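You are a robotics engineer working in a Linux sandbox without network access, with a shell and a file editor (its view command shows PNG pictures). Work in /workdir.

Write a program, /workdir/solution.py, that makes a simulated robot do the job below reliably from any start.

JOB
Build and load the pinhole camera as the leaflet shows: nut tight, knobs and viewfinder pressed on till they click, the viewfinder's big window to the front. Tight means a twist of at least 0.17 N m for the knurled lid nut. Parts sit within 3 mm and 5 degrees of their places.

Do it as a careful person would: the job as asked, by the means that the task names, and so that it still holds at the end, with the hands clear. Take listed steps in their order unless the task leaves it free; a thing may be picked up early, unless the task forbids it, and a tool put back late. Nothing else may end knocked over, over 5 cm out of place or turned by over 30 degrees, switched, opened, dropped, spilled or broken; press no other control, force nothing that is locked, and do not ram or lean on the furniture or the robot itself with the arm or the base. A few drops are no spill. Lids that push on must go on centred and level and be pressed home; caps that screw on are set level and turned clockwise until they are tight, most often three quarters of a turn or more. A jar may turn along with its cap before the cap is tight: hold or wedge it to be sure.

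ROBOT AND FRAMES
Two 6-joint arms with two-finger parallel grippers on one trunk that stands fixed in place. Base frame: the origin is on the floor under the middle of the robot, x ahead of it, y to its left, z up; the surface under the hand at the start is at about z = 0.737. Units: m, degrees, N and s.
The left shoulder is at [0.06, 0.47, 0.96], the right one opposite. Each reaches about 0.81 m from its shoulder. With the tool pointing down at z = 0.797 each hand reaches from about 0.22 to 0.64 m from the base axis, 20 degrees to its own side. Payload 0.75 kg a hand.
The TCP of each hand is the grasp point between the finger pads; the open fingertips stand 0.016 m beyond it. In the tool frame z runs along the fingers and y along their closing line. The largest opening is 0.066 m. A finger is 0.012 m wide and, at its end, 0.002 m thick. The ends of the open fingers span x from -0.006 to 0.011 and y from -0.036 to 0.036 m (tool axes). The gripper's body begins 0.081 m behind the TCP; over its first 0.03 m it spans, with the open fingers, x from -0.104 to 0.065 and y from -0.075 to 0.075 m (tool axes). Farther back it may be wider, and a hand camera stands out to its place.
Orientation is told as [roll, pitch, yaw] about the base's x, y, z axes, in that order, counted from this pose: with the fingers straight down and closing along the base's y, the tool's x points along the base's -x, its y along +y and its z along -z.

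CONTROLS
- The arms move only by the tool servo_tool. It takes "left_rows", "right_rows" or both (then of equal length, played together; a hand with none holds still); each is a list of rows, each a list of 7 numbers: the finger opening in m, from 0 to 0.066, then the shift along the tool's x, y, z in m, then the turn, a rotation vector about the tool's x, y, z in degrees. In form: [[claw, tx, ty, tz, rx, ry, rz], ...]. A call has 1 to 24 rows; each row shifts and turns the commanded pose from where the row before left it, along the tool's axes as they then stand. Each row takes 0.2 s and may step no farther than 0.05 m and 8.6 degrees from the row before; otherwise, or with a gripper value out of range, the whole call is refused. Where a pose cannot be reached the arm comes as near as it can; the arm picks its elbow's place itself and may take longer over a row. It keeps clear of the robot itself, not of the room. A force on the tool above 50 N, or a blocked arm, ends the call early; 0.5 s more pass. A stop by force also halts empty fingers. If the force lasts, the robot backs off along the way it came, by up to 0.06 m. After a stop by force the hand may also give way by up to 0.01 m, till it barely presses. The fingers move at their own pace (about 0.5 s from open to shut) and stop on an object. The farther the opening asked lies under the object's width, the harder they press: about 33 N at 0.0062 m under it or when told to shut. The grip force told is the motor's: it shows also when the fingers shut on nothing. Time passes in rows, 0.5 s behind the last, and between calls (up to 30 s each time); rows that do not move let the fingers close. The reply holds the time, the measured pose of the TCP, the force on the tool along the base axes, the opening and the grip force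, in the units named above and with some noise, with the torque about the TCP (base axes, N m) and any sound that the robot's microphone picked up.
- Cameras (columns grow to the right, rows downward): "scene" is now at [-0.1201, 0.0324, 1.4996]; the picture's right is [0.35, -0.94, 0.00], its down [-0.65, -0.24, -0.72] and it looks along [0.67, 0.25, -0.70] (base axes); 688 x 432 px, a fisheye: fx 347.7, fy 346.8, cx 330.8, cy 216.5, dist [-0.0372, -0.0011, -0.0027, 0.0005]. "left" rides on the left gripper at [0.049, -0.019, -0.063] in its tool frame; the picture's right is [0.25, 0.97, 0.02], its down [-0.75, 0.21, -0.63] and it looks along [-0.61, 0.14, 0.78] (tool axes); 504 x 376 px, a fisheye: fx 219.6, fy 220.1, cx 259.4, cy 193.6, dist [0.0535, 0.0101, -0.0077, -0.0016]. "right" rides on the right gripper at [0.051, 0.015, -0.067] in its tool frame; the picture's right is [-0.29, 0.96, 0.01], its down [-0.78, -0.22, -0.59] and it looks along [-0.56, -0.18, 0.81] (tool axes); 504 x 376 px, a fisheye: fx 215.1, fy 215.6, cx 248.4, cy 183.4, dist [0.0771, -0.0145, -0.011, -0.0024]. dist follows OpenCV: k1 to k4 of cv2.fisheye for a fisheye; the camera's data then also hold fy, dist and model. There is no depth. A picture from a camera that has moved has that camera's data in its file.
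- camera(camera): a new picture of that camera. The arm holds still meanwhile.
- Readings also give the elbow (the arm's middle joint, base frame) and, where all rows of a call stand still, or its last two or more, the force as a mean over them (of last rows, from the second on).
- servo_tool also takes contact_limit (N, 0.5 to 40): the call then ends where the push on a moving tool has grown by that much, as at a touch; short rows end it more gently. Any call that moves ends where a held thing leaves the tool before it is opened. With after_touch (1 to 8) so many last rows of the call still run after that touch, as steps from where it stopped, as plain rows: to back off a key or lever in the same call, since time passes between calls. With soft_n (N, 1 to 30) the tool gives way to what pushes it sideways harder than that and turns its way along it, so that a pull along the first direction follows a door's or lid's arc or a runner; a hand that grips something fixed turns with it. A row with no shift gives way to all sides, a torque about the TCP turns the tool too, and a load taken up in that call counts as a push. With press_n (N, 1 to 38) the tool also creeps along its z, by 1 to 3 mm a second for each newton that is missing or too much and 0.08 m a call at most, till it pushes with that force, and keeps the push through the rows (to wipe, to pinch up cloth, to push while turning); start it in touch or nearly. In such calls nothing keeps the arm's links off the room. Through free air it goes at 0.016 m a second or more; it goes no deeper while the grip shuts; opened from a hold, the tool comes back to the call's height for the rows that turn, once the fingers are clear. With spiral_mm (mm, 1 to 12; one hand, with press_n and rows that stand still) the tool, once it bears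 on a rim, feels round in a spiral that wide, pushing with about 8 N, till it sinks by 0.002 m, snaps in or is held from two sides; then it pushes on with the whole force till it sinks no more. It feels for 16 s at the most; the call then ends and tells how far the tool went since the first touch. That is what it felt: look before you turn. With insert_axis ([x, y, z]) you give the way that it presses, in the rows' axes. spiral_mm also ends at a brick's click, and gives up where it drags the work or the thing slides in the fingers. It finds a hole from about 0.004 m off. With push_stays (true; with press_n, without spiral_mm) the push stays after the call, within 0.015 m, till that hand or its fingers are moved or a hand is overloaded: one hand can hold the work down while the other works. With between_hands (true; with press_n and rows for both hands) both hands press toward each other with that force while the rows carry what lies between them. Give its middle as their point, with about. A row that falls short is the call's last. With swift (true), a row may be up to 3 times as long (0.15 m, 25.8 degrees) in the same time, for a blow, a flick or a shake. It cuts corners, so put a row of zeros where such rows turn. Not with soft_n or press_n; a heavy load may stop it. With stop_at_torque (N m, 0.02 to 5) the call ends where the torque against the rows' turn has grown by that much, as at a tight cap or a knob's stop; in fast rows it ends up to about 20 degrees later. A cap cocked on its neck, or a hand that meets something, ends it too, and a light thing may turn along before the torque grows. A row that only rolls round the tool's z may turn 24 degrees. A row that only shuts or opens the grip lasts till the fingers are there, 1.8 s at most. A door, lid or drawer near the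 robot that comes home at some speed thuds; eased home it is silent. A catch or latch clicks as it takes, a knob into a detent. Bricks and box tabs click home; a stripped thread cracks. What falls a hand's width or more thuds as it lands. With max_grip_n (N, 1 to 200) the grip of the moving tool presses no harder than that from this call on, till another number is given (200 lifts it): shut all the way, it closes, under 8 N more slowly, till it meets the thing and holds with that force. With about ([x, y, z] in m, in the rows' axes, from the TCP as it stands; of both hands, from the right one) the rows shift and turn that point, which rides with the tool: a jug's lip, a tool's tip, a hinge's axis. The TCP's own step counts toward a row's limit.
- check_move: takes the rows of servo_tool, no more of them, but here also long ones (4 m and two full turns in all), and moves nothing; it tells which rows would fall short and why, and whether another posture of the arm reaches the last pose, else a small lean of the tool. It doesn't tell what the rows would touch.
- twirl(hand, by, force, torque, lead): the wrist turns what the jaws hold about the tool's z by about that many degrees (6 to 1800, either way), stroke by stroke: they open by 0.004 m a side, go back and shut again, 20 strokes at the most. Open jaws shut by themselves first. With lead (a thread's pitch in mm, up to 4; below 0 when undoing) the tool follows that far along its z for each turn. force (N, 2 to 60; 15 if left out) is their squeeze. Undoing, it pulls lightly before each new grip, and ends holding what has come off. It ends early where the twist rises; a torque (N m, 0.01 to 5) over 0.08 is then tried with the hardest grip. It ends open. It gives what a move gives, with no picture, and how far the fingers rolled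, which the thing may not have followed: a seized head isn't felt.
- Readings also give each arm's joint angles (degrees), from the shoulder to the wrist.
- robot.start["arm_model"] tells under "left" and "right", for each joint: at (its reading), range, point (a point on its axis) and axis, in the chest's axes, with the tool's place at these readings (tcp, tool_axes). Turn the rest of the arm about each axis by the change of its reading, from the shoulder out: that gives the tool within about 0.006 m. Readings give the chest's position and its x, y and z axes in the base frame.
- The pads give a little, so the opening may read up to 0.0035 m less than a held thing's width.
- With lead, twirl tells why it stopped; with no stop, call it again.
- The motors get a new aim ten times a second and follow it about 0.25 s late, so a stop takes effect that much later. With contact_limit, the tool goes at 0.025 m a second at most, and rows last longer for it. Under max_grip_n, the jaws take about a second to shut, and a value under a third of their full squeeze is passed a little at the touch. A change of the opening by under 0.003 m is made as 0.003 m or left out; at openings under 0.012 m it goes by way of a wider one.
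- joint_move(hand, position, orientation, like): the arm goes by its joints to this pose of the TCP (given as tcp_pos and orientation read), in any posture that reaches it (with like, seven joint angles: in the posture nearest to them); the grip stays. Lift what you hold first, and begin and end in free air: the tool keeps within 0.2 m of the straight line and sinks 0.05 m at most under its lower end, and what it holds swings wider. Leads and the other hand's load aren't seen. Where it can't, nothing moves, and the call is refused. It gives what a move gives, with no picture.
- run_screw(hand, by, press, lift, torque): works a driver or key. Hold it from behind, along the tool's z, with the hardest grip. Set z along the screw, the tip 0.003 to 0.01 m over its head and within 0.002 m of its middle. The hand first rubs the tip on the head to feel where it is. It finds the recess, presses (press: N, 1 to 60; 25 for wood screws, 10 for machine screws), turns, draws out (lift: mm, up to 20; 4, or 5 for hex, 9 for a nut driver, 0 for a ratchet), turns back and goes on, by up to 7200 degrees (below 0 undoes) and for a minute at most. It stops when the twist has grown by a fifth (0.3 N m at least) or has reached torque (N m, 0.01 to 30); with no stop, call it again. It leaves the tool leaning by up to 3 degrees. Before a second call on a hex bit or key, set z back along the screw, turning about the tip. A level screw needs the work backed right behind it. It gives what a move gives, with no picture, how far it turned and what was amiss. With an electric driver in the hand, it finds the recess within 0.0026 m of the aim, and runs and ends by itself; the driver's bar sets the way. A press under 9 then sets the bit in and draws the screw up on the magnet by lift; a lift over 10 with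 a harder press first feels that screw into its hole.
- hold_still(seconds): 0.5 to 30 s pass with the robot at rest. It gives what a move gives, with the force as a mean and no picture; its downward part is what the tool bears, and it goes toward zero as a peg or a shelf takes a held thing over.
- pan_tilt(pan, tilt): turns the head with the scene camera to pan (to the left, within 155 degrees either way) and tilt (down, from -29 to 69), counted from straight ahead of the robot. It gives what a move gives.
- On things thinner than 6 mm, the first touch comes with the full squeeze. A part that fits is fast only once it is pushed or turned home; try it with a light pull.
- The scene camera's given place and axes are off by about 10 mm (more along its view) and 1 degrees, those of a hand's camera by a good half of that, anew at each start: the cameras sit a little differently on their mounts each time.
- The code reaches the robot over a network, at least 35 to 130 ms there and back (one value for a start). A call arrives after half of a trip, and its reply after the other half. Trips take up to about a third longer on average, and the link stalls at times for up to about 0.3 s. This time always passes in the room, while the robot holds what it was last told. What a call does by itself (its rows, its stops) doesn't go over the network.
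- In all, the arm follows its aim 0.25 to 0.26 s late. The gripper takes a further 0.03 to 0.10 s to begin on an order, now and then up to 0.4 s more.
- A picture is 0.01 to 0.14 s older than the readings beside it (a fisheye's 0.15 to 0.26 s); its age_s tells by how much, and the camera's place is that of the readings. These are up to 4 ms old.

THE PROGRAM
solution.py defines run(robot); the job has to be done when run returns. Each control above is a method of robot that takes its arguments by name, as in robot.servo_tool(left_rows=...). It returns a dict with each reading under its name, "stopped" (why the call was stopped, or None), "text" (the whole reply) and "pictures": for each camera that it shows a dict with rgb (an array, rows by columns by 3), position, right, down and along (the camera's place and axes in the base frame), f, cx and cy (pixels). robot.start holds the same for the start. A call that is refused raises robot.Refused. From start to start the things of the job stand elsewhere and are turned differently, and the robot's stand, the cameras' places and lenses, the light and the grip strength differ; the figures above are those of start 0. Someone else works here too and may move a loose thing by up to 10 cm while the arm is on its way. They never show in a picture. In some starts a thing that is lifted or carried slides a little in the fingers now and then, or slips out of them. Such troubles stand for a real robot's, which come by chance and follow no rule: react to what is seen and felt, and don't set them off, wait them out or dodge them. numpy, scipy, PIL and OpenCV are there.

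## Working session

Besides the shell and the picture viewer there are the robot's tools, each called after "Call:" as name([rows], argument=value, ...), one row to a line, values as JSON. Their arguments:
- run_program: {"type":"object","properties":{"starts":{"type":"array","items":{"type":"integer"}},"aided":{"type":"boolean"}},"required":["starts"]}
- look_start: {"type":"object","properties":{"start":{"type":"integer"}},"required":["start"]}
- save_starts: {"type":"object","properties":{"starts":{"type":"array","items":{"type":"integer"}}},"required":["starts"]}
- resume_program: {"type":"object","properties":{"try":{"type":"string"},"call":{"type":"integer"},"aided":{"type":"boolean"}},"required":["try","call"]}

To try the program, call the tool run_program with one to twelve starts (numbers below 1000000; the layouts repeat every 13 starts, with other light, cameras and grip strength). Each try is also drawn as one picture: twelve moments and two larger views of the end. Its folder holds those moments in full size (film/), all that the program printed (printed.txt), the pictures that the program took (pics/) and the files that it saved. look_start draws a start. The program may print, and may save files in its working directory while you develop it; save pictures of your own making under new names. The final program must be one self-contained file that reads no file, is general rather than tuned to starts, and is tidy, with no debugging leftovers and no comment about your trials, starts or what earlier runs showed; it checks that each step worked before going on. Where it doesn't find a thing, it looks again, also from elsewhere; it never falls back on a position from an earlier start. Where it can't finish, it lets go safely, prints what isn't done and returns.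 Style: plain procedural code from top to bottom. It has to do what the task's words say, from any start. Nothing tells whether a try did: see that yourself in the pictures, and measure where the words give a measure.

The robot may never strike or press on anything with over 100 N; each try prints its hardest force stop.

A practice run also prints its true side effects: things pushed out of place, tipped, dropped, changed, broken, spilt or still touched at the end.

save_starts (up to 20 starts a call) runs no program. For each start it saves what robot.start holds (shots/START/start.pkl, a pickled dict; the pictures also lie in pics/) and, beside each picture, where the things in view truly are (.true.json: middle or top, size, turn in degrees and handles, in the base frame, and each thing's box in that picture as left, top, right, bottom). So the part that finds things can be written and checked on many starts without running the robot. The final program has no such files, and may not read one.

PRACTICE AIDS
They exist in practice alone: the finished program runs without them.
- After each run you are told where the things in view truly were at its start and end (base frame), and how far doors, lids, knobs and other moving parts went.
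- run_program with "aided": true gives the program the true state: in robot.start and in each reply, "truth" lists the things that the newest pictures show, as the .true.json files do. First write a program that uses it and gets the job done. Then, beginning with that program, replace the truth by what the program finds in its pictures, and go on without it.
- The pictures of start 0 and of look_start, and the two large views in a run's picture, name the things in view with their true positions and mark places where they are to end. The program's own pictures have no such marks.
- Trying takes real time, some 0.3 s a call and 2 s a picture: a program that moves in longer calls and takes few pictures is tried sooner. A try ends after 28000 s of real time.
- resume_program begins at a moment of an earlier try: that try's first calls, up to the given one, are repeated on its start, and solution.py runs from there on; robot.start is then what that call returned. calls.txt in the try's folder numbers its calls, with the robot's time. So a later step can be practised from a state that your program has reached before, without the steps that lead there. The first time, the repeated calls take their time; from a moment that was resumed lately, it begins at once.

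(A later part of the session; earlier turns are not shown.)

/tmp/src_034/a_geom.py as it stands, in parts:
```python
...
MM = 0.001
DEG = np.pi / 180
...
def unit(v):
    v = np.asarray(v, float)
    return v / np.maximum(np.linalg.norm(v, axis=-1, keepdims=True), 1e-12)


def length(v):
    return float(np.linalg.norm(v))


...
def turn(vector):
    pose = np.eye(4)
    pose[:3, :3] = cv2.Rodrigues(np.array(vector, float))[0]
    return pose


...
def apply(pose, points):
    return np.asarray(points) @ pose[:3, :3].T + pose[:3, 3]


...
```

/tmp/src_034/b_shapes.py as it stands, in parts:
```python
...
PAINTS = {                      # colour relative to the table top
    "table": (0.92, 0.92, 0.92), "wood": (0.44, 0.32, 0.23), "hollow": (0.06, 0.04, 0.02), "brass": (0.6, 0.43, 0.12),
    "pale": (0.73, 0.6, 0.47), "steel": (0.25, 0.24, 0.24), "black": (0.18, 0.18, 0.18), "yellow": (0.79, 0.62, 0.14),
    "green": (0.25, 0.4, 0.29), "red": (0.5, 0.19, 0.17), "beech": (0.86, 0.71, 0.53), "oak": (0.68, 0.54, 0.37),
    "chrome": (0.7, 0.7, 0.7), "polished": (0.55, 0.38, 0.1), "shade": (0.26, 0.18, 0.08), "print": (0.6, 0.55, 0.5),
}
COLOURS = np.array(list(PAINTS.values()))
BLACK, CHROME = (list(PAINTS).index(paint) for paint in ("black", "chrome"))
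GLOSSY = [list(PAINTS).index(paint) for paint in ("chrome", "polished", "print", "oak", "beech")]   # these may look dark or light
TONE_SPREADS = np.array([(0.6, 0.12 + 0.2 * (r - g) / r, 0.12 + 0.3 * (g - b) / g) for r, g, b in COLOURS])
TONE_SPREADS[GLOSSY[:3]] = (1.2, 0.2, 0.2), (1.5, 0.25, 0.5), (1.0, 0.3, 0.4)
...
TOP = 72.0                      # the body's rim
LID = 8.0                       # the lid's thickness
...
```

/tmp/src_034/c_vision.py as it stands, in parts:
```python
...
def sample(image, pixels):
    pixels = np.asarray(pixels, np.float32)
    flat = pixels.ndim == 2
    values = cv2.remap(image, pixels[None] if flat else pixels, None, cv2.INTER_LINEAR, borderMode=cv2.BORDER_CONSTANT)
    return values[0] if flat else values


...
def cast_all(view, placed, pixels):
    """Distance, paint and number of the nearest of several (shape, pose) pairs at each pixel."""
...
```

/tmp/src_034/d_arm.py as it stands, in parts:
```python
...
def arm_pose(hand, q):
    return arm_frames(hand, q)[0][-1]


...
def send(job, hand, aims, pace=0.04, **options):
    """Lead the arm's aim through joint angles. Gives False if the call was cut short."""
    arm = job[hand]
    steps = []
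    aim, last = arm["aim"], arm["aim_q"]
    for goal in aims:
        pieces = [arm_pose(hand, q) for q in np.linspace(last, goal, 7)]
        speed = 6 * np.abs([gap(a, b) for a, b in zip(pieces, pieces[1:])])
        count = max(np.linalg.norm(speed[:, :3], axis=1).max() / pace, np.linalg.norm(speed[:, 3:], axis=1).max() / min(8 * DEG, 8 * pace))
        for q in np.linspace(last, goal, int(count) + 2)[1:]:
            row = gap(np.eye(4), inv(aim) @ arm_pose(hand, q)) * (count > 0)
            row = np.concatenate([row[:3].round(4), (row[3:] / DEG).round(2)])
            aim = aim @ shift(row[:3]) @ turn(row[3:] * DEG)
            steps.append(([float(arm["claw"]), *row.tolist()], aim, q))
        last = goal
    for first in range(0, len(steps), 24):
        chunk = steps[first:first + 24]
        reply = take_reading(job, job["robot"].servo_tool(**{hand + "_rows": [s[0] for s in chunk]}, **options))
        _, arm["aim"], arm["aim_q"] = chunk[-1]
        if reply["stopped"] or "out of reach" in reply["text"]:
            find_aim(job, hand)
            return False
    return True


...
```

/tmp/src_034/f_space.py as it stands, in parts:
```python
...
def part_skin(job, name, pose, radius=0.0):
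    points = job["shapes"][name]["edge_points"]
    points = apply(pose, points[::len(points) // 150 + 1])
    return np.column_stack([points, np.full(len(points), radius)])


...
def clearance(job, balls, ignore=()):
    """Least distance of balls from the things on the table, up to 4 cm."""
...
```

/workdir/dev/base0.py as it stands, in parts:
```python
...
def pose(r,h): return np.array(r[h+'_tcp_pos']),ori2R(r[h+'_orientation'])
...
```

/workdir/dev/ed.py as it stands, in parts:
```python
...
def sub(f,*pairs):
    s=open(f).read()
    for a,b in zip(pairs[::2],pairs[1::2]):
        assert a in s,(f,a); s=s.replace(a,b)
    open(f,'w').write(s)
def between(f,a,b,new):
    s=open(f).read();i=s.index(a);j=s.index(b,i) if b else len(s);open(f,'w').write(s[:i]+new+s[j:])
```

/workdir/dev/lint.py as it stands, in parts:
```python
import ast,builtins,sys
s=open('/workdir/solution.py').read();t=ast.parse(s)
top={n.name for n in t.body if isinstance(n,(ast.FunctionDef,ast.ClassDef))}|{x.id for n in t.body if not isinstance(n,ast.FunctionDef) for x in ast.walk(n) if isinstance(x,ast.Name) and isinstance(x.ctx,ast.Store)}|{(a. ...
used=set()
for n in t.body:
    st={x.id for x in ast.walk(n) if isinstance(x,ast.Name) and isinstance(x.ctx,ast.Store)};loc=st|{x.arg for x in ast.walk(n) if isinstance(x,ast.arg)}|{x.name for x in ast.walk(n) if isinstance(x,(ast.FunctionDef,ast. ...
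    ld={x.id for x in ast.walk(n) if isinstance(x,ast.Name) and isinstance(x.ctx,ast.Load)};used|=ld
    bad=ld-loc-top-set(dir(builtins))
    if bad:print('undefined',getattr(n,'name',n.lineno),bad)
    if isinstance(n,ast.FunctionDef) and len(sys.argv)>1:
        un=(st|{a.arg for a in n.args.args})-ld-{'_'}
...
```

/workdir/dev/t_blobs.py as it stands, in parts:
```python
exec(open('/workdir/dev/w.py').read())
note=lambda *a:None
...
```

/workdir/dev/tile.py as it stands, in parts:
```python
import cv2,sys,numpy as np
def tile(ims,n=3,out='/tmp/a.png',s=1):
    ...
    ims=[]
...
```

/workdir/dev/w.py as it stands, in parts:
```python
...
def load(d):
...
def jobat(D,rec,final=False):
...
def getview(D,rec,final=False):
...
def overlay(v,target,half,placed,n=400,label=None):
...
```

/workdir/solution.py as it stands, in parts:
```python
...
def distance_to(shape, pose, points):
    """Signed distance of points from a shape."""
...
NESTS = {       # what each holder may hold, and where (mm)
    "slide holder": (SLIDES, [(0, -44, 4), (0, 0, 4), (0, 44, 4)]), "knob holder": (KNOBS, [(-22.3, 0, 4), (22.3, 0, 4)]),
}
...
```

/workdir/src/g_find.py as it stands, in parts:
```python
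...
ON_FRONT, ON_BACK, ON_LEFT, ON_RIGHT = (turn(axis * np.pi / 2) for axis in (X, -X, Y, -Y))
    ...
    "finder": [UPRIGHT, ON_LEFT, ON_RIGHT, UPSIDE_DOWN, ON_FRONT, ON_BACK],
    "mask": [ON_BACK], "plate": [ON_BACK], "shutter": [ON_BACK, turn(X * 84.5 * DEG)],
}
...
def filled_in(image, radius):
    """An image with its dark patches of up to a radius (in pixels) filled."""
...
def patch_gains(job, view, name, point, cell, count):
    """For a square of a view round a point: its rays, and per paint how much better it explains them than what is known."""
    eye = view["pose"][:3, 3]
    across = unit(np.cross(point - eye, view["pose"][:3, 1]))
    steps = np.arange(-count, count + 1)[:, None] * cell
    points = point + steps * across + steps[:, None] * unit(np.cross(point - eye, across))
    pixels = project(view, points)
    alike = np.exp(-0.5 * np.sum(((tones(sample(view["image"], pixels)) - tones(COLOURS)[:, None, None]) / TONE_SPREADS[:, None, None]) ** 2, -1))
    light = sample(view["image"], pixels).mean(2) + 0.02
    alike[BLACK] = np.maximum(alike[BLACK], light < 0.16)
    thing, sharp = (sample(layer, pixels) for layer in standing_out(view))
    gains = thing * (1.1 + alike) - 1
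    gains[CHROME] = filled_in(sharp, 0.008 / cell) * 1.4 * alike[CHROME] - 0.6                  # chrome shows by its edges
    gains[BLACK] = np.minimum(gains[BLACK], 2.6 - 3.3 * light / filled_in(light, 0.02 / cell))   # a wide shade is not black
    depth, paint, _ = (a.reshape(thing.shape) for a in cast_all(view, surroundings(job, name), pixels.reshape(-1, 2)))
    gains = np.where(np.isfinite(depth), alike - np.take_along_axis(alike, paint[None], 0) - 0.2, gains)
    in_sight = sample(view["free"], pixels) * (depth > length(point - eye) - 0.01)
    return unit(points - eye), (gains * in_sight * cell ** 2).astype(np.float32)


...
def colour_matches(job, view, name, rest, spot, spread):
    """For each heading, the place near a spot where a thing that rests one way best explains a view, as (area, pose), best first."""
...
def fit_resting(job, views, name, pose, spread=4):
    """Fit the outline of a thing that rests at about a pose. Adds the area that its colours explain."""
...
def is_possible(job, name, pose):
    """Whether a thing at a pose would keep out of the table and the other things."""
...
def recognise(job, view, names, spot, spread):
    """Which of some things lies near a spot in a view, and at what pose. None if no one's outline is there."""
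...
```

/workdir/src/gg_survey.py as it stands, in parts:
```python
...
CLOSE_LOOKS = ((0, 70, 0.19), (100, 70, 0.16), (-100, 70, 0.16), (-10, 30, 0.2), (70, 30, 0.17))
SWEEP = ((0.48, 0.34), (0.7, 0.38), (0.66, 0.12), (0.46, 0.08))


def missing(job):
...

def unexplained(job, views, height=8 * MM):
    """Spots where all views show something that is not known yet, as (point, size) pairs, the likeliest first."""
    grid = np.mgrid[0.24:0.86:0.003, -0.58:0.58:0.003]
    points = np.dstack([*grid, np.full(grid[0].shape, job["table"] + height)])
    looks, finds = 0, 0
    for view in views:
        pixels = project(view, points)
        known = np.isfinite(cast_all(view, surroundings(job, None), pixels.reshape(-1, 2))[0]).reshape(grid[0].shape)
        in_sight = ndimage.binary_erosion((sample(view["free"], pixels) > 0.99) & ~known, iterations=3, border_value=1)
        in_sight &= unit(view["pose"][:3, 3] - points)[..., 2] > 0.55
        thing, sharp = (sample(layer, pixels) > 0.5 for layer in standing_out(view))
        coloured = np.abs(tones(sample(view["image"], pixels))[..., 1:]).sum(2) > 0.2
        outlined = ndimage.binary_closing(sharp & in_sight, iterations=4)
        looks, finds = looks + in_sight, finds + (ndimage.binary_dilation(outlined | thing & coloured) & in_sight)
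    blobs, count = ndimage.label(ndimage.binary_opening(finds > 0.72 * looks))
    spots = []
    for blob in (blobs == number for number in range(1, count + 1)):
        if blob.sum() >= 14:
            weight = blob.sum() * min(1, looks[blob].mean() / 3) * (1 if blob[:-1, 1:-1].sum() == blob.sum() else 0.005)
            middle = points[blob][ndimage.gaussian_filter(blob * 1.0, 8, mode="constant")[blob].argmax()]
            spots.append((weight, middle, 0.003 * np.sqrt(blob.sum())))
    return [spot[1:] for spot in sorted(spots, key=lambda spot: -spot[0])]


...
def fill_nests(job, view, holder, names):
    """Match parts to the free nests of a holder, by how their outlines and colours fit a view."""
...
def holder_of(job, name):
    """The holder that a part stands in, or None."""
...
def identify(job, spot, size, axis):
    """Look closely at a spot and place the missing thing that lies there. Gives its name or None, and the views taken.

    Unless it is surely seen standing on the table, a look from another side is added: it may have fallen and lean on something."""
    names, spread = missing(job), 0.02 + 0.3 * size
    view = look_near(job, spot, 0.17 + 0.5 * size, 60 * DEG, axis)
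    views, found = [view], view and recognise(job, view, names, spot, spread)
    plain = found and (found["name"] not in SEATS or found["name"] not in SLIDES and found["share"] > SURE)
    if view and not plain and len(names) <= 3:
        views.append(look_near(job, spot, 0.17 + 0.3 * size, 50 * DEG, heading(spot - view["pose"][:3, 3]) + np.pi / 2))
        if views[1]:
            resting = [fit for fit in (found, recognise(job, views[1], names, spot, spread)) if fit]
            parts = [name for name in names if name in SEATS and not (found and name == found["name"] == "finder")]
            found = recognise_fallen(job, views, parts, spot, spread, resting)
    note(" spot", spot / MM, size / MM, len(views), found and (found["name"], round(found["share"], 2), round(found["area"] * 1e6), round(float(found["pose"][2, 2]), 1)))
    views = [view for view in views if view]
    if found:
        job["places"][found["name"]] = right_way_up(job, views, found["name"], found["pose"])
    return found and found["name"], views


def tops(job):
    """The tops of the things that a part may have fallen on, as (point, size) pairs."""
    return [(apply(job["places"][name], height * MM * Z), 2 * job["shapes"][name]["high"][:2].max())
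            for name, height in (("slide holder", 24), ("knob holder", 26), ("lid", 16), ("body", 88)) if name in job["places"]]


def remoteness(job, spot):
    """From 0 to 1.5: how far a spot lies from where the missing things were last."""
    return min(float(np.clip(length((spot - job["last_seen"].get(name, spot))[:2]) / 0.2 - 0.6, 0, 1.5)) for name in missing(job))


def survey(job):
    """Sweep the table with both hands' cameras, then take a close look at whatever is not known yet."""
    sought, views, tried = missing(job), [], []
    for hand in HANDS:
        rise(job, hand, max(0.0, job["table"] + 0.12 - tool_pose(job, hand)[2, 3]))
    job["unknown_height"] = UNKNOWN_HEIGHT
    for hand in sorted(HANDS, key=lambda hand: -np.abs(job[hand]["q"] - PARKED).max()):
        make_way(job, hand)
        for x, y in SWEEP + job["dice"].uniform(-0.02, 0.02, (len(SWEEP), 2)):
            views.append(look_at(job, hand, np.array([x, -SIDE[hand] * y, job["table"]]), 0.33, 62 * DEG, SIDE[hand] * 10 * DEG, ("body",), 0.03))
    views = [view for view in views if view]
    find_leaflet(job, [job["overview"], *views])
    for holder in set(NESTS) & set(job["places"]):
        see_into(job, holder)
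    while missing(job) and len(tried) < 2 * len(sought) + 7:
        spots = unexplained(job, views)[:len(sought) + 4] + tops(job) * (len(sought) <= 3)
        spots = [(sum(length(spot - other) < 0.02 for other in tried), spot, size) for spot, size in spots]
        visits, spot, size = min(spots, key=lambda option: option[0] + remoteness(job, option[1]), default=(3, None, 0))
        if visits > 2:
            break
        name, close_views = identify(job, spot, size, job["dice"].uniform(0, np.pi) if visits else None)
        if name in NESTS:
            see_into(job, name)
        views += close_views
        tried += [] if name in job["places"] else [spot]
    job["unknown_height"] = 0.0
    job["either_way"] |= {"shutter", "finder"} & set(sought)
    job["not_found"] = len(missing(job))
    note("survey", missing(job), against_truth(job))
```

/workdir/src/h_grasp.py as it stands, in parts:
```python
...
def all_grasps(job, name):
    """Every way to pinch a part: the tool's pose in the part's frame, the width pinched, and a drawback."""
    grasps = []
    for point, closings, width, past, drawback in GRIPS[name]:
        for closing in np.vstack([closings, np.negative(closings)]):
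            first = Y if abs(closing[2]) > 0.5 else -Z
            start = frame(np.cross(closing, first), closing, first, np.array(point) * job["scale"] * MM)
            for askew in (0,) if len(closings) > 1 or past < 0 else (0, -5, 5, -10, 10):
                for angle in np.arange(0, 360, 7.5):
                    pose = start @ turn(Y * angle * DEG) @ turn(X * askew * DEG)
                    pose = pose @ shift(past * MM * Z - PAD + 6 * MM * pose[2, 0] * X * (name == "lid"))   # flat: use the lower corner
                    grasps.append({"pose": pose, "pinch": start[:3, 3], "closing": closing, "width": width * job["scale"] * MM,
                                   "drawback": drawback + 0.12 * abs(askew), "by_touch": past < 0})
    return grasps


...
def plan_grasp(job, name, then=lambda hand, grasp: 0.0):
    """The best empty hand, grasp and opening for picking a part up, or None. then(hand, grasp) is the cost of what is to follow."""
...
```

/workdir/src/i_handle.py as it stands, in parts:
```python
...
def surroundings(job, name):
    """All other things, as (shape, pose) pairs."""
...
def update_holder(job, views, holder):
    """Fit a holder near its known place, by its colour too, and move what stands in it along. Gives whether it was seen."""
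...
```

View /tmp/a.png

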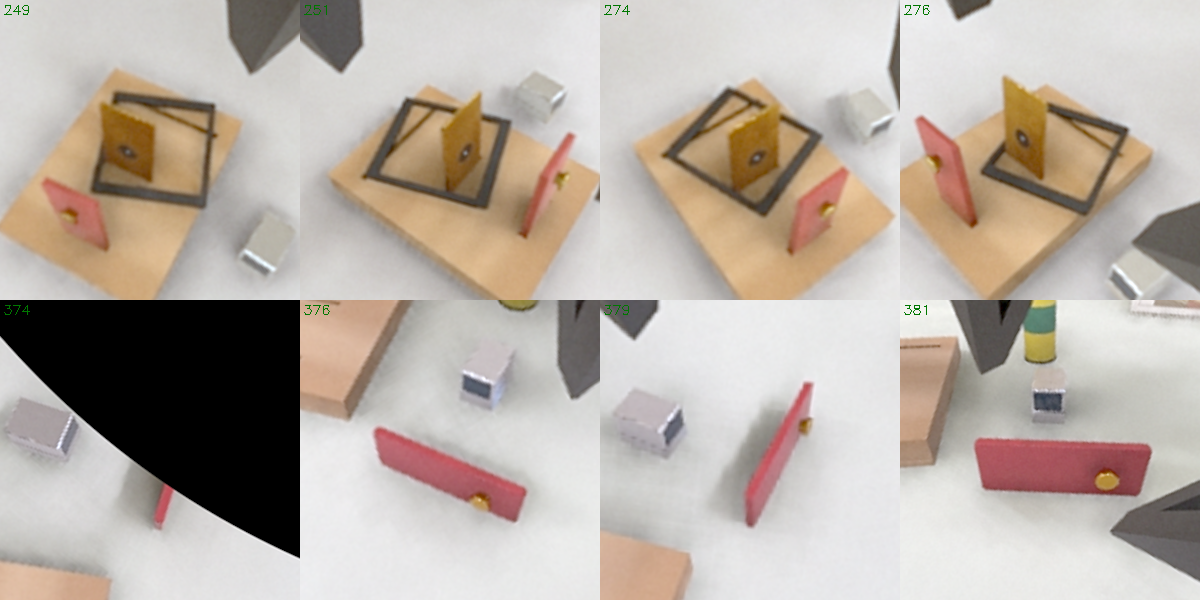

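```bash
cd /workdir && python3 - <<'EOF'
exec(open('/workdir/dev/ed.py').read())
sub('src/d_arm.py','''        pieces = [arm_pose(hand, q) for q in np.linspace(last, goal, 7)]
        speed = 6 * np.abs(''','''        pieces = [arm_pose(hand, q) for q in np.linspace(last, goal, 7 + int(np.abs(goal - last).max() / (3 * DEG)))]
        speed = (len(pieces) - 1) * np.abs(''')
sub('src/g_find.py','"shutter": [ON_BACK, turn(X * 84.5 * DEG)]','"shutter": [ON_BACK, turn(X * 84.5 * DEG), ON_LEFT]')
sub('src/gg_survey.py','''(0.46, 0.08))
''','''(0.46, 0.08))
SPOT_HEIGHT = 8 * MM            # of a spot to look at, over the surface that a thing may lie on
''','def unexplained(job, views, height=8 * MM)','def unexplained(job, views)','job["table"] + height)])','job["table"] + SPOT_HEIGHT)])',
'''    names, spread = missing(job), 0.02 + 0.3 * size
''','''    names, spread, level = missing(job), 0.02 + 0.3 * size, {**job, "table": spot[2] - SPOT_HEIGHT}
''','view and recognise(job, view, names','view and recognise(level, view, names','recognise(job, views[1], names','recognise(level, views[1], names',
'surely seen standing on the table, a look','surely seen standing there, a look')
between('src/gg_survey.py','def tops','def remoteness','''def tops(job):
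    """The spots on the things that a part may have fallen on, as (point, size) pairs."""
    heights = {"slide holder": 16, "knob holder": 18, "lid": LID, "body": TOP + LID * ("lid" in job["fitted"])}
    return [(np.append(job["places"][name][:2, 3], job["table"] + height * job["scale"] * MM + SPOT_HEIGHT),
             2 * job["shapes"][name]["high"][:2].max()) for name, height in heights.items() if name in job["places"]]


''')
EOF
cat > /tmp/t3.py <<'EOF'
exec(open('/workdir/dev/w.py').read())
def redo(run,n,top=None):
    global look_near
    D=load(run); recs=[r for r in D['views'] if r['n']<=n][-2:]
    vs=[getview(D,r)[1] for r in recs]; job=jobat(D,recs[-1]); it=iter(vs)
    look_near=lambda *a:next(it)
    l=[l for l in D['notes'] if l.startswith('%d  spot'%n)][0]
    sp=np.array([float(x) for x in l[l.index('[')+1:l.index(']')].split()])*MM; size=float(l[l.index(']')+1:].split()[0])*MM
    if top is not None: sp,size=tops(job)[top]
    name,_=identify(job,sp,size,None)
    if name:
        job['unknown_height']=0; p=plan_grasp(job,name)
        print('   ',apply(job['places'][name],job['shapes'][name]['middle'])/MM, holder_of(job,name), p and (p['hand'],round(p['cost'],2),p['by_touch']))
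for n in (251,276,329,356): redo('035_27',n,0)
for n in (379,407): redo('035_26',n)
EOF
python3 /tmp/t3.py
```

```text
 spot [596.58 284.73 762.94] 124 2 None
 spot [596.58 284.73 762.94] 124 2 None
 spot [593.85 286.71 762.94] 124 2 None
 spot [593.85 286.71 762.94] 124 2 None
 spot [507.   164.   745.95] 66 2 ('shutter', 0.82, 393, 0.0)
    [503.42 163.29 751.38] None ('left', np.float64(0.04), False)
 spot [507.   164.   745.95] 68.5 2 ('shutter', 0.83, 384, 0.0)
    [503.63 163.1  750.82] None ('left', np.float64(0.04), False)
```

```bash
cd /workdir && python3 - <<'EOF'
exec(open('/workdir/dev/ed.py').read())
sub('src/g_find.py','''    in_sight = sample(view["free"], pixels) * (depth > length(point - eye) - 0.01)
    return unit(points - eye), (gains * in_sight * cell ** 2).astype(np.float32)
''','''    ways = unit(points - eye)
    hidden = (depth < length(point - eye) - 0.01) & (depth * ways[..., 2] > point[2] - eye[2] + 2 * MM)
    return ways, (gains * sample(view["free"], pixels) * ~hidden * cell ** 2).astype(np.float32)
''')
EOF
python3 /tmp/t3.py; cat dev/fallen.py | head -30
```

```text
 spot [596.58 284.73 762.94] 124 2 None
 spot [596.58 284.73 762.94] 124 2 None
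 spot [593.85 286.71 762.94] 124 2 None
 spot [593.85 286.71 762.94] 124 2 None
 spot [507.   164.   745.95] 66 2 ('shutter', 0.82, 393, 0.0)
    [503.42 163.29 751.38] None ('left', np.float64(0.04), False)
 spot [507.   164.   745.95] 68.5 2 ('shutter', 0.83, 384, 0.0)
    [503.63 163.1  750.82] None ('left', np.float64(0.04), False)
exec(open('/workdir/dev/w.py').read())
def close_views(D,p,a,b,most=2):
    c=[]
    for r in D['views']:
        if a<=r['n']<=b and r['camera']!='scene':
            j=r['job'];h=r['camera'];P=arm_pose(h,j[h]['q']+j[h]['offsets'])@j[h]['mount'];q=apply(inv(P),p)
            T=apply(inv(arm_pose(h,j[h]['q']+j[h]['offsets'])),p)-j[h]['mount'][:3,3]
            if angle_between(T,np.array([0,0,.06])-j[h]['mount'][:3,3])<.4 and length(q)>.13:c.append((length(q),r,unit(P[:3,3]-p)))
    out=[]
    for d,r,w in sorted(c,key=lambda x:x[0]):
        if all(angle_between(w,o[2])>25*DEG for o in out):out.append((d,r,w))
    return [o[1] for o in out[:most]]
CASES=(('027_22','knob',1030,1170,(359,44,761)),('027_16','shutter',515,651,(373,164,762)),('027_17','shutter',550,590,(528,456,757)),
   ('027_20','mask',231,396,(535,162,780)),('027_20','plate',411,612,(471,339,760)),('027_20','shutter',628,695,(443,249,753)),('027_20','finder',1550,1658,(475,205,754)),
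   ('027_20','knob',1287,1414,(461,-55,752)),('027_17','lid',952,979,(417,114,749)),('027_14','film',660,746,(645,28,751)),('027_17','mask',230,325,(677,309,747)),('027_14','plate',363,395,(495,172,740)))
if __name__=='__main__':
  ims=[]
  for run,name,a,b,p in [CASES[int(k)] for k in sys.argv[1:]] or CASES:
    D=load(run);p=np.array(p)*MM+offset(D)
    recs=close_views(D,p,a,b);jv=[getview(D,r) for r in recs];job=jv[0][0];views=[x[1] for x in jv];job['places'].pop(name,None)
    spot=np.append(p[:2]+(.012,-.008),job['table']+8*MM);t=time.time()
    f0=recognise(job,views[0],[name],spot,.045);f=recognise_fallen(job,views,[name],spot,.045,f0);print(f0 and round(f0['share'],2),end=' ')
    if f and name=='shutter':print([round(float(sum(facing_evidence(job,v,name,w) for v in views)),1) for w in ways_round(job,name,f['pose'])],end=' ')
    print(run,name,[(v['n'],round(length(v['pose'][:3,3]-p),2)) for v in views],f and ('%.2f %d'%(f['share'],f['area']*1e6),(apply(f['pose'],job['shapes'][name]['middle'])-p)/MM,round(angle_between(f['pose'][:3,2],Z)/DEG)),'%.0fs'%(time.time()-t))
    ims.append(overlay(views[0],p,1.3*job['shapes'][name]['radius'],[(job['shapes'][name],f['pose'],[])] if f else [],200,run+name))
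  tile(ims,6)
```

```bash
cd /workdir && cat > /tmp/t4.py <<'EOF'
exec(open('/workdir/dev/w.py').read())
D=load('035_27');ims=[]
for n in (249,251):
    job,v=getview(D,n); sp,size=tops(job)[0]; level={**job,'table':sp[2]-SPOT_HEIGHT}
    print(missing(job), job['places']['slide holder'][:3,3], job['table'])
    m=colour_matches(level,v,'mask',ON_BACK,sp,.057)
    for a,P in m[:3]:
        f=fit_resting(level,[v],'mask',P); sk=part_skin(job,'mask',f['pose'])
        print(round(a*1e6),apply(P,job['shapes']['mask']['middle'])/MM,round(f['share'],2),round(f['area']*1e6),is_possible(level,'mask',f['pose']),clearance(job,sk,('mask',))/MM)
    w,g=patch_gains(level,v,'mask',sp-.0065*Z,.0007,125)
    ims+= [np.clip(128+g[BLACK]/.0007**2*100,0,255).astype(np.uint8), overlay(v,sp,.085,[(job['shapes']['mask'],m[0][1],[]),(job['shapes']['slide holder'],job['places']['slide holder'],[])],251)]
tile(ims,4)
EOF
python3 /tmp/t4.py
```

```text
['mask'] [0.6  0.28 0.73] 0.738937671230065
-401 [615.74 272.46 756.44] 0.57 -656 True 3.1046998450580015
-401 [615.74 272.46 756.44] 0.51 -587 True 4.413828392247344
-432 [615.74 272.46 756.44] 0.9 -168 True 0.1273814353840337
['mask'] [0.6  0.28 0.73] 0.738937671230065
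-455 [580.16 269.34 756.44] 0.34 -423 True -1.6170440407992521
-455 [580.16 269.34 756.44] 0.35 -410 True -1.9627239987890939
-457 [583.5  266.29 756.44] 0.36 -462 False -3.649276906920084
```

View /tmp/a.png

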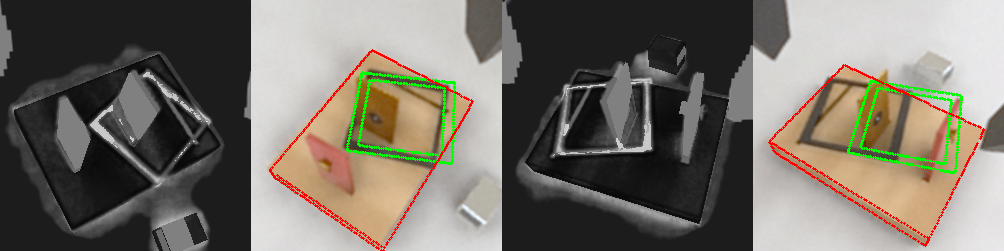

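```bash
cd /workdir && python3 - <<'EOF'
exec(open('/workdir/dev/ed.py').read())
between('src/g_find.py','''    gains[CHROME] = filled_in''','''    ways = unit(points - eye)
''','''    dark = 2.6 - 3.3 * light / filled_in(light, 0.02 / cell)
    gains[CHROME] = filled_in(sharp, 0.008 / cell) * 1.4 * alike[CHROME] - 0.6      # chrome shows by its edges
    gains[BLACK] = np.minimum(gains[BLACK], dark)                                   # a wide shade is not black
    depth, paint, _ = (a.reshape(thing.shape) for a in cast_all(view, surroundings(job, name), pixels.reshape(-1, 2)))
    gains = np.where(np.isfinite(depth), alike - np.take_along_axis(alike, paint[None], 0) - 0.2, gains)
    if name == "mask":                                                              # its thin bars blur into the wood behind them
        gains[BLACK] = np.where(np.isin(paint, LIGHT_WOODS), np.minimum(dark, 1), gains[BLACK])
''')
sub('src/b_shapes.py','''BLACK, CHROME = (list(PAINTS).index(paint) for paint in ("black", "chrome"))
GLOSSY = [list(PAINTS).index(paint) for paint in ("chrome", "polished", "print", "oak", "beech")]   # these may look dark or light
''','''BLACK, CHROME, *LIGHT_WOODS = (list(PAINTS).index(paint) for paint in ("black", "chrome", "oak", "beech"))
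GLOSSY = [list(PAINTS).index(paint) for paint in ("chrome", "polished", "print")] + LIGHT_WOODS     # these may look dark or light
''')
EOF
python3 /tmp/t3.py | head -8; cat > /tmp/t5.py <<'EOF'
exec(open('/workdir/dev/w.py').read())
out=[]
note=lambda *a:out.append(a)
worst=[]
for d in sorted(glob.glob('/workdir/runs/03[35]_start*')):
    D=load(d)
    for l in [l for l in D['notes'] if ' nests slide' in l][:3]:
        job,v=getview(D,int(l.split()[0])); names=eval(l[l.index('['):l.index(']')+1])
        if 'slide holder' not in job['places']: continue
        update_holder(job,[v],'slide holder'); fill_nests(job,v,'slide holder',names)
        old=np.array([float(x) for x in l[l.rindex('[')+1:-1].split()]); new=out[-1][3]
        if len(old)!=len(new) or np.any((old>0)!=(new>0)): print(d[-11:],l.split()[0],names,old.round(),new.round())
        else: worst.append(np.round((new-old)[old>0]).astype(int).tolist())
print(worst)
EOF
python3 /tmp/t5.py
```

```text
 spot [596.58 284.73 762.94] 124 2 ('mask', 0.95, 1177, -0.0)
    [616.27 276.19 753.21] None ('left', np.float64(4.6), True)
 spot [596.58 284.73 762.94] 124 2 ('mask', 0.95, 1125, -0.0)
    [616.33 276.27 752.95] None ('left', np.float64(4.61), True)
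 spot [593.85 286.71 762.94] 124 2 ('mask', 0.88, 1160, -0.0)
    [616.26 276.24 752.89] slide holder ('left', np.float64(4.19), True)
 spot [593.85 286.71 762.94] 124 2 ('mask', 0.94, 1102, -0.0)
    [616.19 276.02 753.05] slide holder None
[[23, 0, 0, 0], [20, 0, 0, 0], [26, 0, 0, 0], [17, 0, 0, 0, 0], [24, 0, 0, 0, 0], [24, 0, 0, 0], [20, 0, 0, 0, 0], [20, 0, 0, 0, 0], [21, 0, 0, 0], [], [], [24, 0, 0, 0], [33], [25, 0, 0, 0, 0], [22, 0, 0, 0, 0], [], [], [26, 0, 0, 0], [], [0], [23, 0, 0, 0], [], [], [30, 0, 0, 0], [], [], [20, 0, 0, 0], [], [], [28, 0, 0, 0], [], []]
```

```bash
cd /workdir && python3 - <<'EOF'
exec(open('/workdir/dev/ed.py').read())
between('src/gg_survey.py','''    for holder, (names, _) in NESTS.items():''','def forget','''    pose = job["places"].get(name)
    for holder, (names, _) in NESTS.items():
        if name in names and pose is not None and holder in job["places"] and abs(pose[2, 2]) > 0.8:
            if distance_to(job["shapes"][holder], job["places"][holder], pose[None, :3, 3])[0] < 0:
                return holder
    return None


''')
EOF
python3 build.py && python3 dev/lint.py && cp solution.py /tmp/final_a.py && head -30 solution.py
```

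```text
2694 lines
unused {'run'} | long lines 0 | lines 2694
import cv2
import numpy as np
from scipy import ndimage
from scipy.optimize import least_squares, linear_sum_assignment
from scipy.spatial.distance import cdist
from scipy.spatial.transform import Rotation

MM = 0.001
DEG = np.pi / 180
X, Y, Z = np.eye(3)
HANDS = ("left", "right")
OTHER = {"left": "right", "right": "left"}


# ---------------------------------------------------------------- poses (4 x 4 matrices)

def unit(v):
    v = np.asarray(v, float)
    return v / np.maximum(np.linalg.norm(v, axis=-1, keepdims=True), 1e-12)


def length(v):
    return float(np.linalg.norm(v))


def shift(x, y=None, z=None):
    pose = np.eye(4)
    pose[:3, 3] = x if y is None else (x, y, z)
    return pose
```

Call:
run_program(starts=[100,101,102,103,104,105,106,107])

```text
start 100: the program ran to its end; ended at 1876 s after 952 calls; force stops 0; side effects: none; picture: runs/036_start100/film.png
truly, at the start (base frame, m): pinhole camera body middle [0.577, 0.067, 0.792], turned -20.0 degrees; film roll middle [0.645, 0.188, 0.777], turned -105.0 degrees; empty spool middle [0.568, -0.254, 0.777], turned -175.0 degrees; frame mask middle [0.614, 0.342, 0.782], turned 91.0 degrees; pinhole plate middle [0.572, 0.341, 0.782], turned -89.0 degrees; shutter slide middle [0.526, 0.341, 0.784], turned -89.0 degrees; camera lid middle [0.679, -0.237, 0.754], turned 113.0 degrees; knurled lid nut middle [0.528, -0.158, 0.753], turned -16.0 degrees; winding knob middle [0.448, -0.196, 0.765], turned 169.0 degrees; winding knob middle [0.436, -0.237, 0.765], turned 30.0 degrees; viewfinder middle [0.454, 0.042, 0.758], turned 73.0 degrees; knob holder middle [0.442, -0.217, 0.756], turned -107.0 degrees
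truly, at the end (base frame, m): pinhole camera body middle [0.316, 0.0, 0.792], turned -74.0 degrees; shutter slide middle [0.289, -0.008, 0.8], turned -74.0 degrees; camera lid middle [0.32, 0.001, 0.824], turned -74.0 degrees; knurled lid nut middle [0.317, 0.0, 0.831], turned -57.0 degrees; winding knob middle [0.31, 0.055, 0.825], turned 172.0 degrees; winding knob middle [0.34, -0.05, 0.825], turned 64.0 degrees; viewfinder middle [0.312, 0.028, 0.835], turned -76.0 degrees
The camera is built and loaded.

start 101: the program ran to its end; ended at 2030 s after 1028 calls; force stops 0; side effects: none; picture: runs/036_start101/film.png
truly, at the start (base frame, m): pinhole camera body middle [0.541, 0.093, 0.796], turned 27.0 degrees; film roll middle [0.434, -0.296, 0.781], turned -48.0 degrees; empty spool middle [0.408, 0.137, 0.781], turned 92.0 degrees; frame mask middle [0.514, 0.291, 0.786], turned 64.0 degrees; pinhole plate middle [0.473, 0.312, 0.786], turned -116.0 degrees; shutter slide middle [0.432, 0.332, 0.788], turned -116.0 degrees; camera lid middle [0.656, -0.264, 0.757], turned 52.0 degrees; knurled lid nut middle [0.461, -0.06, 0.756], turned 67.0 degrees; winding knob middle [0.475, -0.158, 0.768], turned 180.0 degrees; winding knob middle [0.454, -0.198, 0.768], turned -121.0 degrees; knob holder middle [0.464, -0.178, 0.759], turned -117.0 degrees; slide holder middle [0.474, 0.311, 0.758], turned -116.0 degrees
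truly, at the end (base frame, m): pinhole camera body middle [0.32, 0.013, 0.796], turned -75.0 degrees; shutter slide middle [0.292, 0.006, 0.804], turned -75.0 degrees; camera lid middle [0.324, 0.014, 0.83], turned -75.0 degrees; knurled lid nut middle [0.322, 0.013, 0.837], turned 134.0 degrees; winding knob middle [0.345, -0.039, 0.831], turned -154.0 degrees; winding knob middle [0.316, 0.071, 0.831], turned -125.0 degrees; viewfinder middle [0.317, 0.043, 0.841], turned -75.0 degrees; slide holder middle [0.474, 0.311, 0.758], turned -116.0 degrees
The camera is built and loaded.

start 102: the program ran to its end; ended at 2186 s after 1095 calls; force stops 0; side effects: none; picture: runs/036_start102/film.png
truly, at the start (base frame, m): pinhole camera body middle [0.435, -0.299, 0.786], turned 92.0 degrees; film roll middle [0.381, 0.046, 0.771], turned -98.0 degrees; empty spool middle [0.517, -0.105, 0.771], turned -12.0 degrees; frame mask middle [0.559, 0.206, 0.776], turned 90.0 degrees; pinhole plate middle [0.513, 0.207, 0.776], turned -90.0 degrees; shutter slide middle [0.468, 0.207, 0.778], turned -92.0 degrees; camera lid middle [0.755, -0.321, 0.747], turned 21.0 degrees; winding knob middle [0.527, -0.282, 0.754], turned -49.0 degrees; winding knob middle [0.509, -0.385, 0.758], turned 170.0 degrees; viewfinder middle [0.614, 0.104, 0.751], turned -10.0 degrees; knob holder middle [0.514, -0.364, 0.749], turned -102.0 degrees; slide holder middle [0.515, 0.207, 0.748], turned -90.0 degrees
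truly, at the end (base frame, m): pinhole camera body middle [0.319, 0.011, 0.786], turned -76.0 degrees; shutter slide middle [0.291, 0.004, 0.795], turned -76.0 degrees; camera lid middle [0.323, 0.012, 0.82], turned -76.0 degrees; knurled lid nut middle [0.321, 0.011, 0.827], turned -68.0 degrees; winding knob middle [0.316, 0.068, 0.821], turned 107.0 degrees; winding knob middle [0.342, -0.041, 0.821], turned -146.0 degrees; viewfinder middle [0.316, 0.04, 0.831], turned -76.0 degrees
The camera is built and loaded.

start 103: the program ran to its end; ended at 2017 s after 1055 calls; force stops 0; side effects: none; picture: runs/036_start103/film.png
truly, at the start (base frame, m): pinhole camera body middle [0.452, -0.083, 0.791], turned -7.0 degrees; film roll middle [0.625, -0.181, 0.776], turned 51.0 degrees; empty spool middle [0.557, 0.209, 0.776], turned 126.0 degrees; frame mask middle [0.454, 0.227, 0.781], turned 149.0 degrees; pinhole plate middle [0.431, 0.189, 0.781], turned -31.0 degrees; shutter slide middle [0.408, 0.151, 0.783], turned 149.0 degrees; camera lid middle [0.702, -0.287, 0.751], turned -67.0 degrees; knurled lid nut middle [0.636, -0.096, 0.75], turned -52.0 degrees; winding knob middle [0.568, -0.293, 0.763], turned 69.0 degrees; winding knob middle [0.602, -0.323, 0.763], turned -93.0 degrees; viewfinder middle [0.532, 0.096, 0.755], turned -166.0 degrees; slide holder middle [0.431, 0.188, 0.752], turned -31.0 degrees
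truly, at the end (base frame, m): pinhole camera body middle [0.328, -0.002, 0.791], turned -76.0 degrees; shutter slide middle [0.299, -0.009, 0.8], turned -76.0 degrees; camera lid middle [0.332, -0.001, 0.826], turned -76.0 degrees; knurled lid nut middle [0.329, -0.002, 0.833], turned -140.0 degrees; winding knob middle [0.324, 0.057, 0.827], turned -175.0 degrees; winding knob middle [0.352, -0.056, 0.827], turned -52.0 degrees; viewfinder middle [0.324, 0.028, 0.838], turned -76.0 degrees
The camera is built and loaded.

start 104: the program ran to its end; ended at 2021 s after 1015 calls; force stops 0; side effects: none; picture: runs/036_start104/film.png
truly, at the start (base frame, m): pinhole camera body middle [0.385, 0.053, 0.786], turned 62.0 degrees; film roll middle [0.633, 0.232, 0.77], turned 52.0 degrees; empty spool middle [0.454, 0.02, 0.77], turned 8.0 degrees; frame mask middle [0.57, 0.324, 0.775], turned 119.0 degrees; pinhole plate middle [0.53, 0.303, 0.775], turned -61.0 degrees; shutter slide middle [0.485, 0.278, 0.778], turned -63.0 degrees; camera lid middle [0.697, -0.274, 0.745], turned -51.0 degrees; knurled lid nut middle [0.667, -0.105, 0.743], turned 87.0 degrees; winding knob middle [0.645, -0.13, 0.752], turned -46.0 degrees; winding knob middle [0.523, -0.345, 0.752], turned -68.0 degrees; viewfinder middle [0.562, 0.194, 0.748], turned -72.0 degrees; slide holder middle [0.529, 0.302, 0.746], turned -61.0 degrees; knob holder middle [0.569, -0.25, 0.747], turned 91.0 degrees
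truly, at the end (base frame, m): pinhole camera body middle [0.32, 0.011, 0.786], turned -69.0 degrees; shutter slide middle [0.292, 0.0, 0.795], turned -69.0 degrees; camera lid middle [0.324, 0.012, 0.821], turned -69.0 degrees; knurled lid nut middle [0.322, 0.011, 0.829], turned -103.0 degrees; winding knob middle [0.309, 0.07, 0.822], turned 111.0 degrees; winding knob middle [0.351, -0.041, 0.822], turned -88.0 degrees; viewfinder middle [0.313, 0.041, 0.834], turned -69.0 degrees
The camera is built and loaded.

start 105: the program ran to its end; ended at 1815 s after 944 calls; force stops 0; side effects: none; picture: runs/036_start105/film.png
truly, at the start (base frame, m): pinhole camera body middle [0.374, 0.069, 0.785], turned -111.0 degrees; film roll middle [0.61, 0.034, 0.771], turned -104.0 degrees; empty spool middle [0.424, -0.004, 0.771], turned 93.0 degrees; frame mask middle [0.632, 0.28, 0.776], turned 83.0 degrees; pinhole plate middle [0.586, 0.286, 0.776], turned -97.0 degrees; shutter slide middle [0.542, 0.292, 0.778], turned -96.0 degrees; camera lid middle [0.652, -0.403, 0.747], turned -11.0 degrees; knurled lid nut middle [0.498, -0.026, 0.746], turned 40.0 degrees; winding knob middle [0.577, -0.236, 0.758], turned 46.0 degrees; winding knob middle [0.569, -0.28, 0.758], turned 76.0 degrees; viewfinder middle [0.578, 0.203, 0.75], turned -105.0 degrees
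truly, at the end (base frame, m): pinhole camera body middle [0.322, 0.0, 0.785], turned -74.0 degrees; shutter slide middle [0.295, -0.008, 0.794], turned -74.0 degrees; camera lid middle [0.327, 0.001, 0.819], turned -74.0 degrees; knurled lid nut middle [0.324, 0.0, 0.826], turned -120.0 degrees; winding knob middle [0.317, 0.057, 0.82], turned 28.0 degrees; winding knob middle [0.348, -0.051, 0.82], turned 105.0 degrees; viewfinder middle [0.318, 0.029, 0.83], turned -75.0 degrees
The camera is built and loaded.

start 106: the program ran to its end; ended at 1951 s after 987 calls; force stops 0; side effects: none; picture: runs/036_start106/film.png
truly, at the start (base frame, m): pinhole camera body middle [0.434, -0.195, 0.797], turned -56.0 degrees; film roll middle [0.557, 0.422, 0.782], turned -116.0 degrees; empty spool middle [0.488, 0.138, 0.782], turned 10.0 degrees; frame mask middle [0.472, 0.257, 0.787], turned 89.0 degrees; pinhole plate middle [0.424, 0.257, 0.787], turned -91.0 degrees; shutter slide middle [0.376, 0.258, 0.789], turned -91.0 degrees; camera lid middle [0.661, -0.184, 0.756], turned -74.0 degrees; knurled lid nut middle [0.581, -0.075, 0.755], turned -113.0 degrees; winding knob middle [0.4, -0.04, 0.764], turned 162.0 degrees; winding knob middle [0.563, -0.215, 0.768], turned -94.0 degrees; viewfinder middle [0.554, 0.18, 0.76], turned 40.0 degrees; slide holder middle [0.426, 0.257, 0.757], turned -91.0 degrees; knob holder middle [0.557, -0.192, 0.758], turned -75.0 degrees
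truly, at the end (base frame, m): pinhole camera body middle [0.325, 0.007, 0.797], turned -74.0 degrees; shutter slide middle [0.296, -0.001, 0.806], turned -74.0 degrees; camera lid middle [0.329, 0.009, 0.833], turned -74.0 degrees; knurled lid nut middle [0.327, 0.008, 0.84], turned -105.0 degrees; winding knob middle [0.319, 0.067, 0.834], turned -53.0 degrees; winding knob middle [0.351, -0.047, 0.834], turned -61.0 degrees; viewfinder middle [0.32, 0.038, 0.845], turned -74.0 degrees
The camera is built and loaded.

start 107: the program ran to its end; ended at 2059 s after 1024 calls; force stops 0; side effects: none; picture: runs/036_start107/film.png
truly, at the start (base frame, m): pinhole camera body middle [0.583, 0.104, 0.795], turned 177.0 degrees; film roll middle [0.395, -0.006, 0.78], turned 176.0 degrees; empty spool middle [0.568, -0.056, 0.78], turned 156.0 degrees; frame mask middle [0.445, 0.289, 0.785], turned 93.0 degrees; pinhole plate middle [0.4, 0.286, 0.785], turned -87.0 degrees; shutter slide middle [0.354, 0.284, 0.787], turned -87.0 degrees; camera lid middle [0.381, -0.195, 0.756], turned -69.0 degrees; knurled lid nut middle [0.544, -0.017, 0.755], turned 89.0 degrees; winding knob middle [0.547, -0.221, 0.763], turned -131.0 degrees; winding knob middle [0.642, -0.202, 0.767], turned 179.0 degrees; viewfinder middle [0.523, 0.192, 0.76], turned -165.0 degrees; slide holder middle [0.401, 0.286, 0.757], turned -87.0 degrees; knob holder middle [0.627, -0.185, 0.758], turned -48.0 degrees
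truly, at the end (base frame, m): pinhole camera body middle [0.32, 0.001, 0.795], turned -75.0 degrees; shutter slide middle [0.291, -0.006, 0.804], turned -76.0 degrees; camera lid middle [0.324, 0.003, 0.829], turned -75.0 degrees; knurled lid nut middle [0.321, 0.001, 0.836], turned -153.0 degrees; winding knob middle [0.315, 0.059, 0.83], turned 105.0 degrees; winding knob middle [0.344, -0.05, 0.83], turned -150.0 degrees; viewfinder middle [0.316, 0.031, 0.84], turned -74.0 degrees; slide holder middle [0.4, 0.286, 0.757], turned -87.0 degrees
The camera is built and loaded.
```

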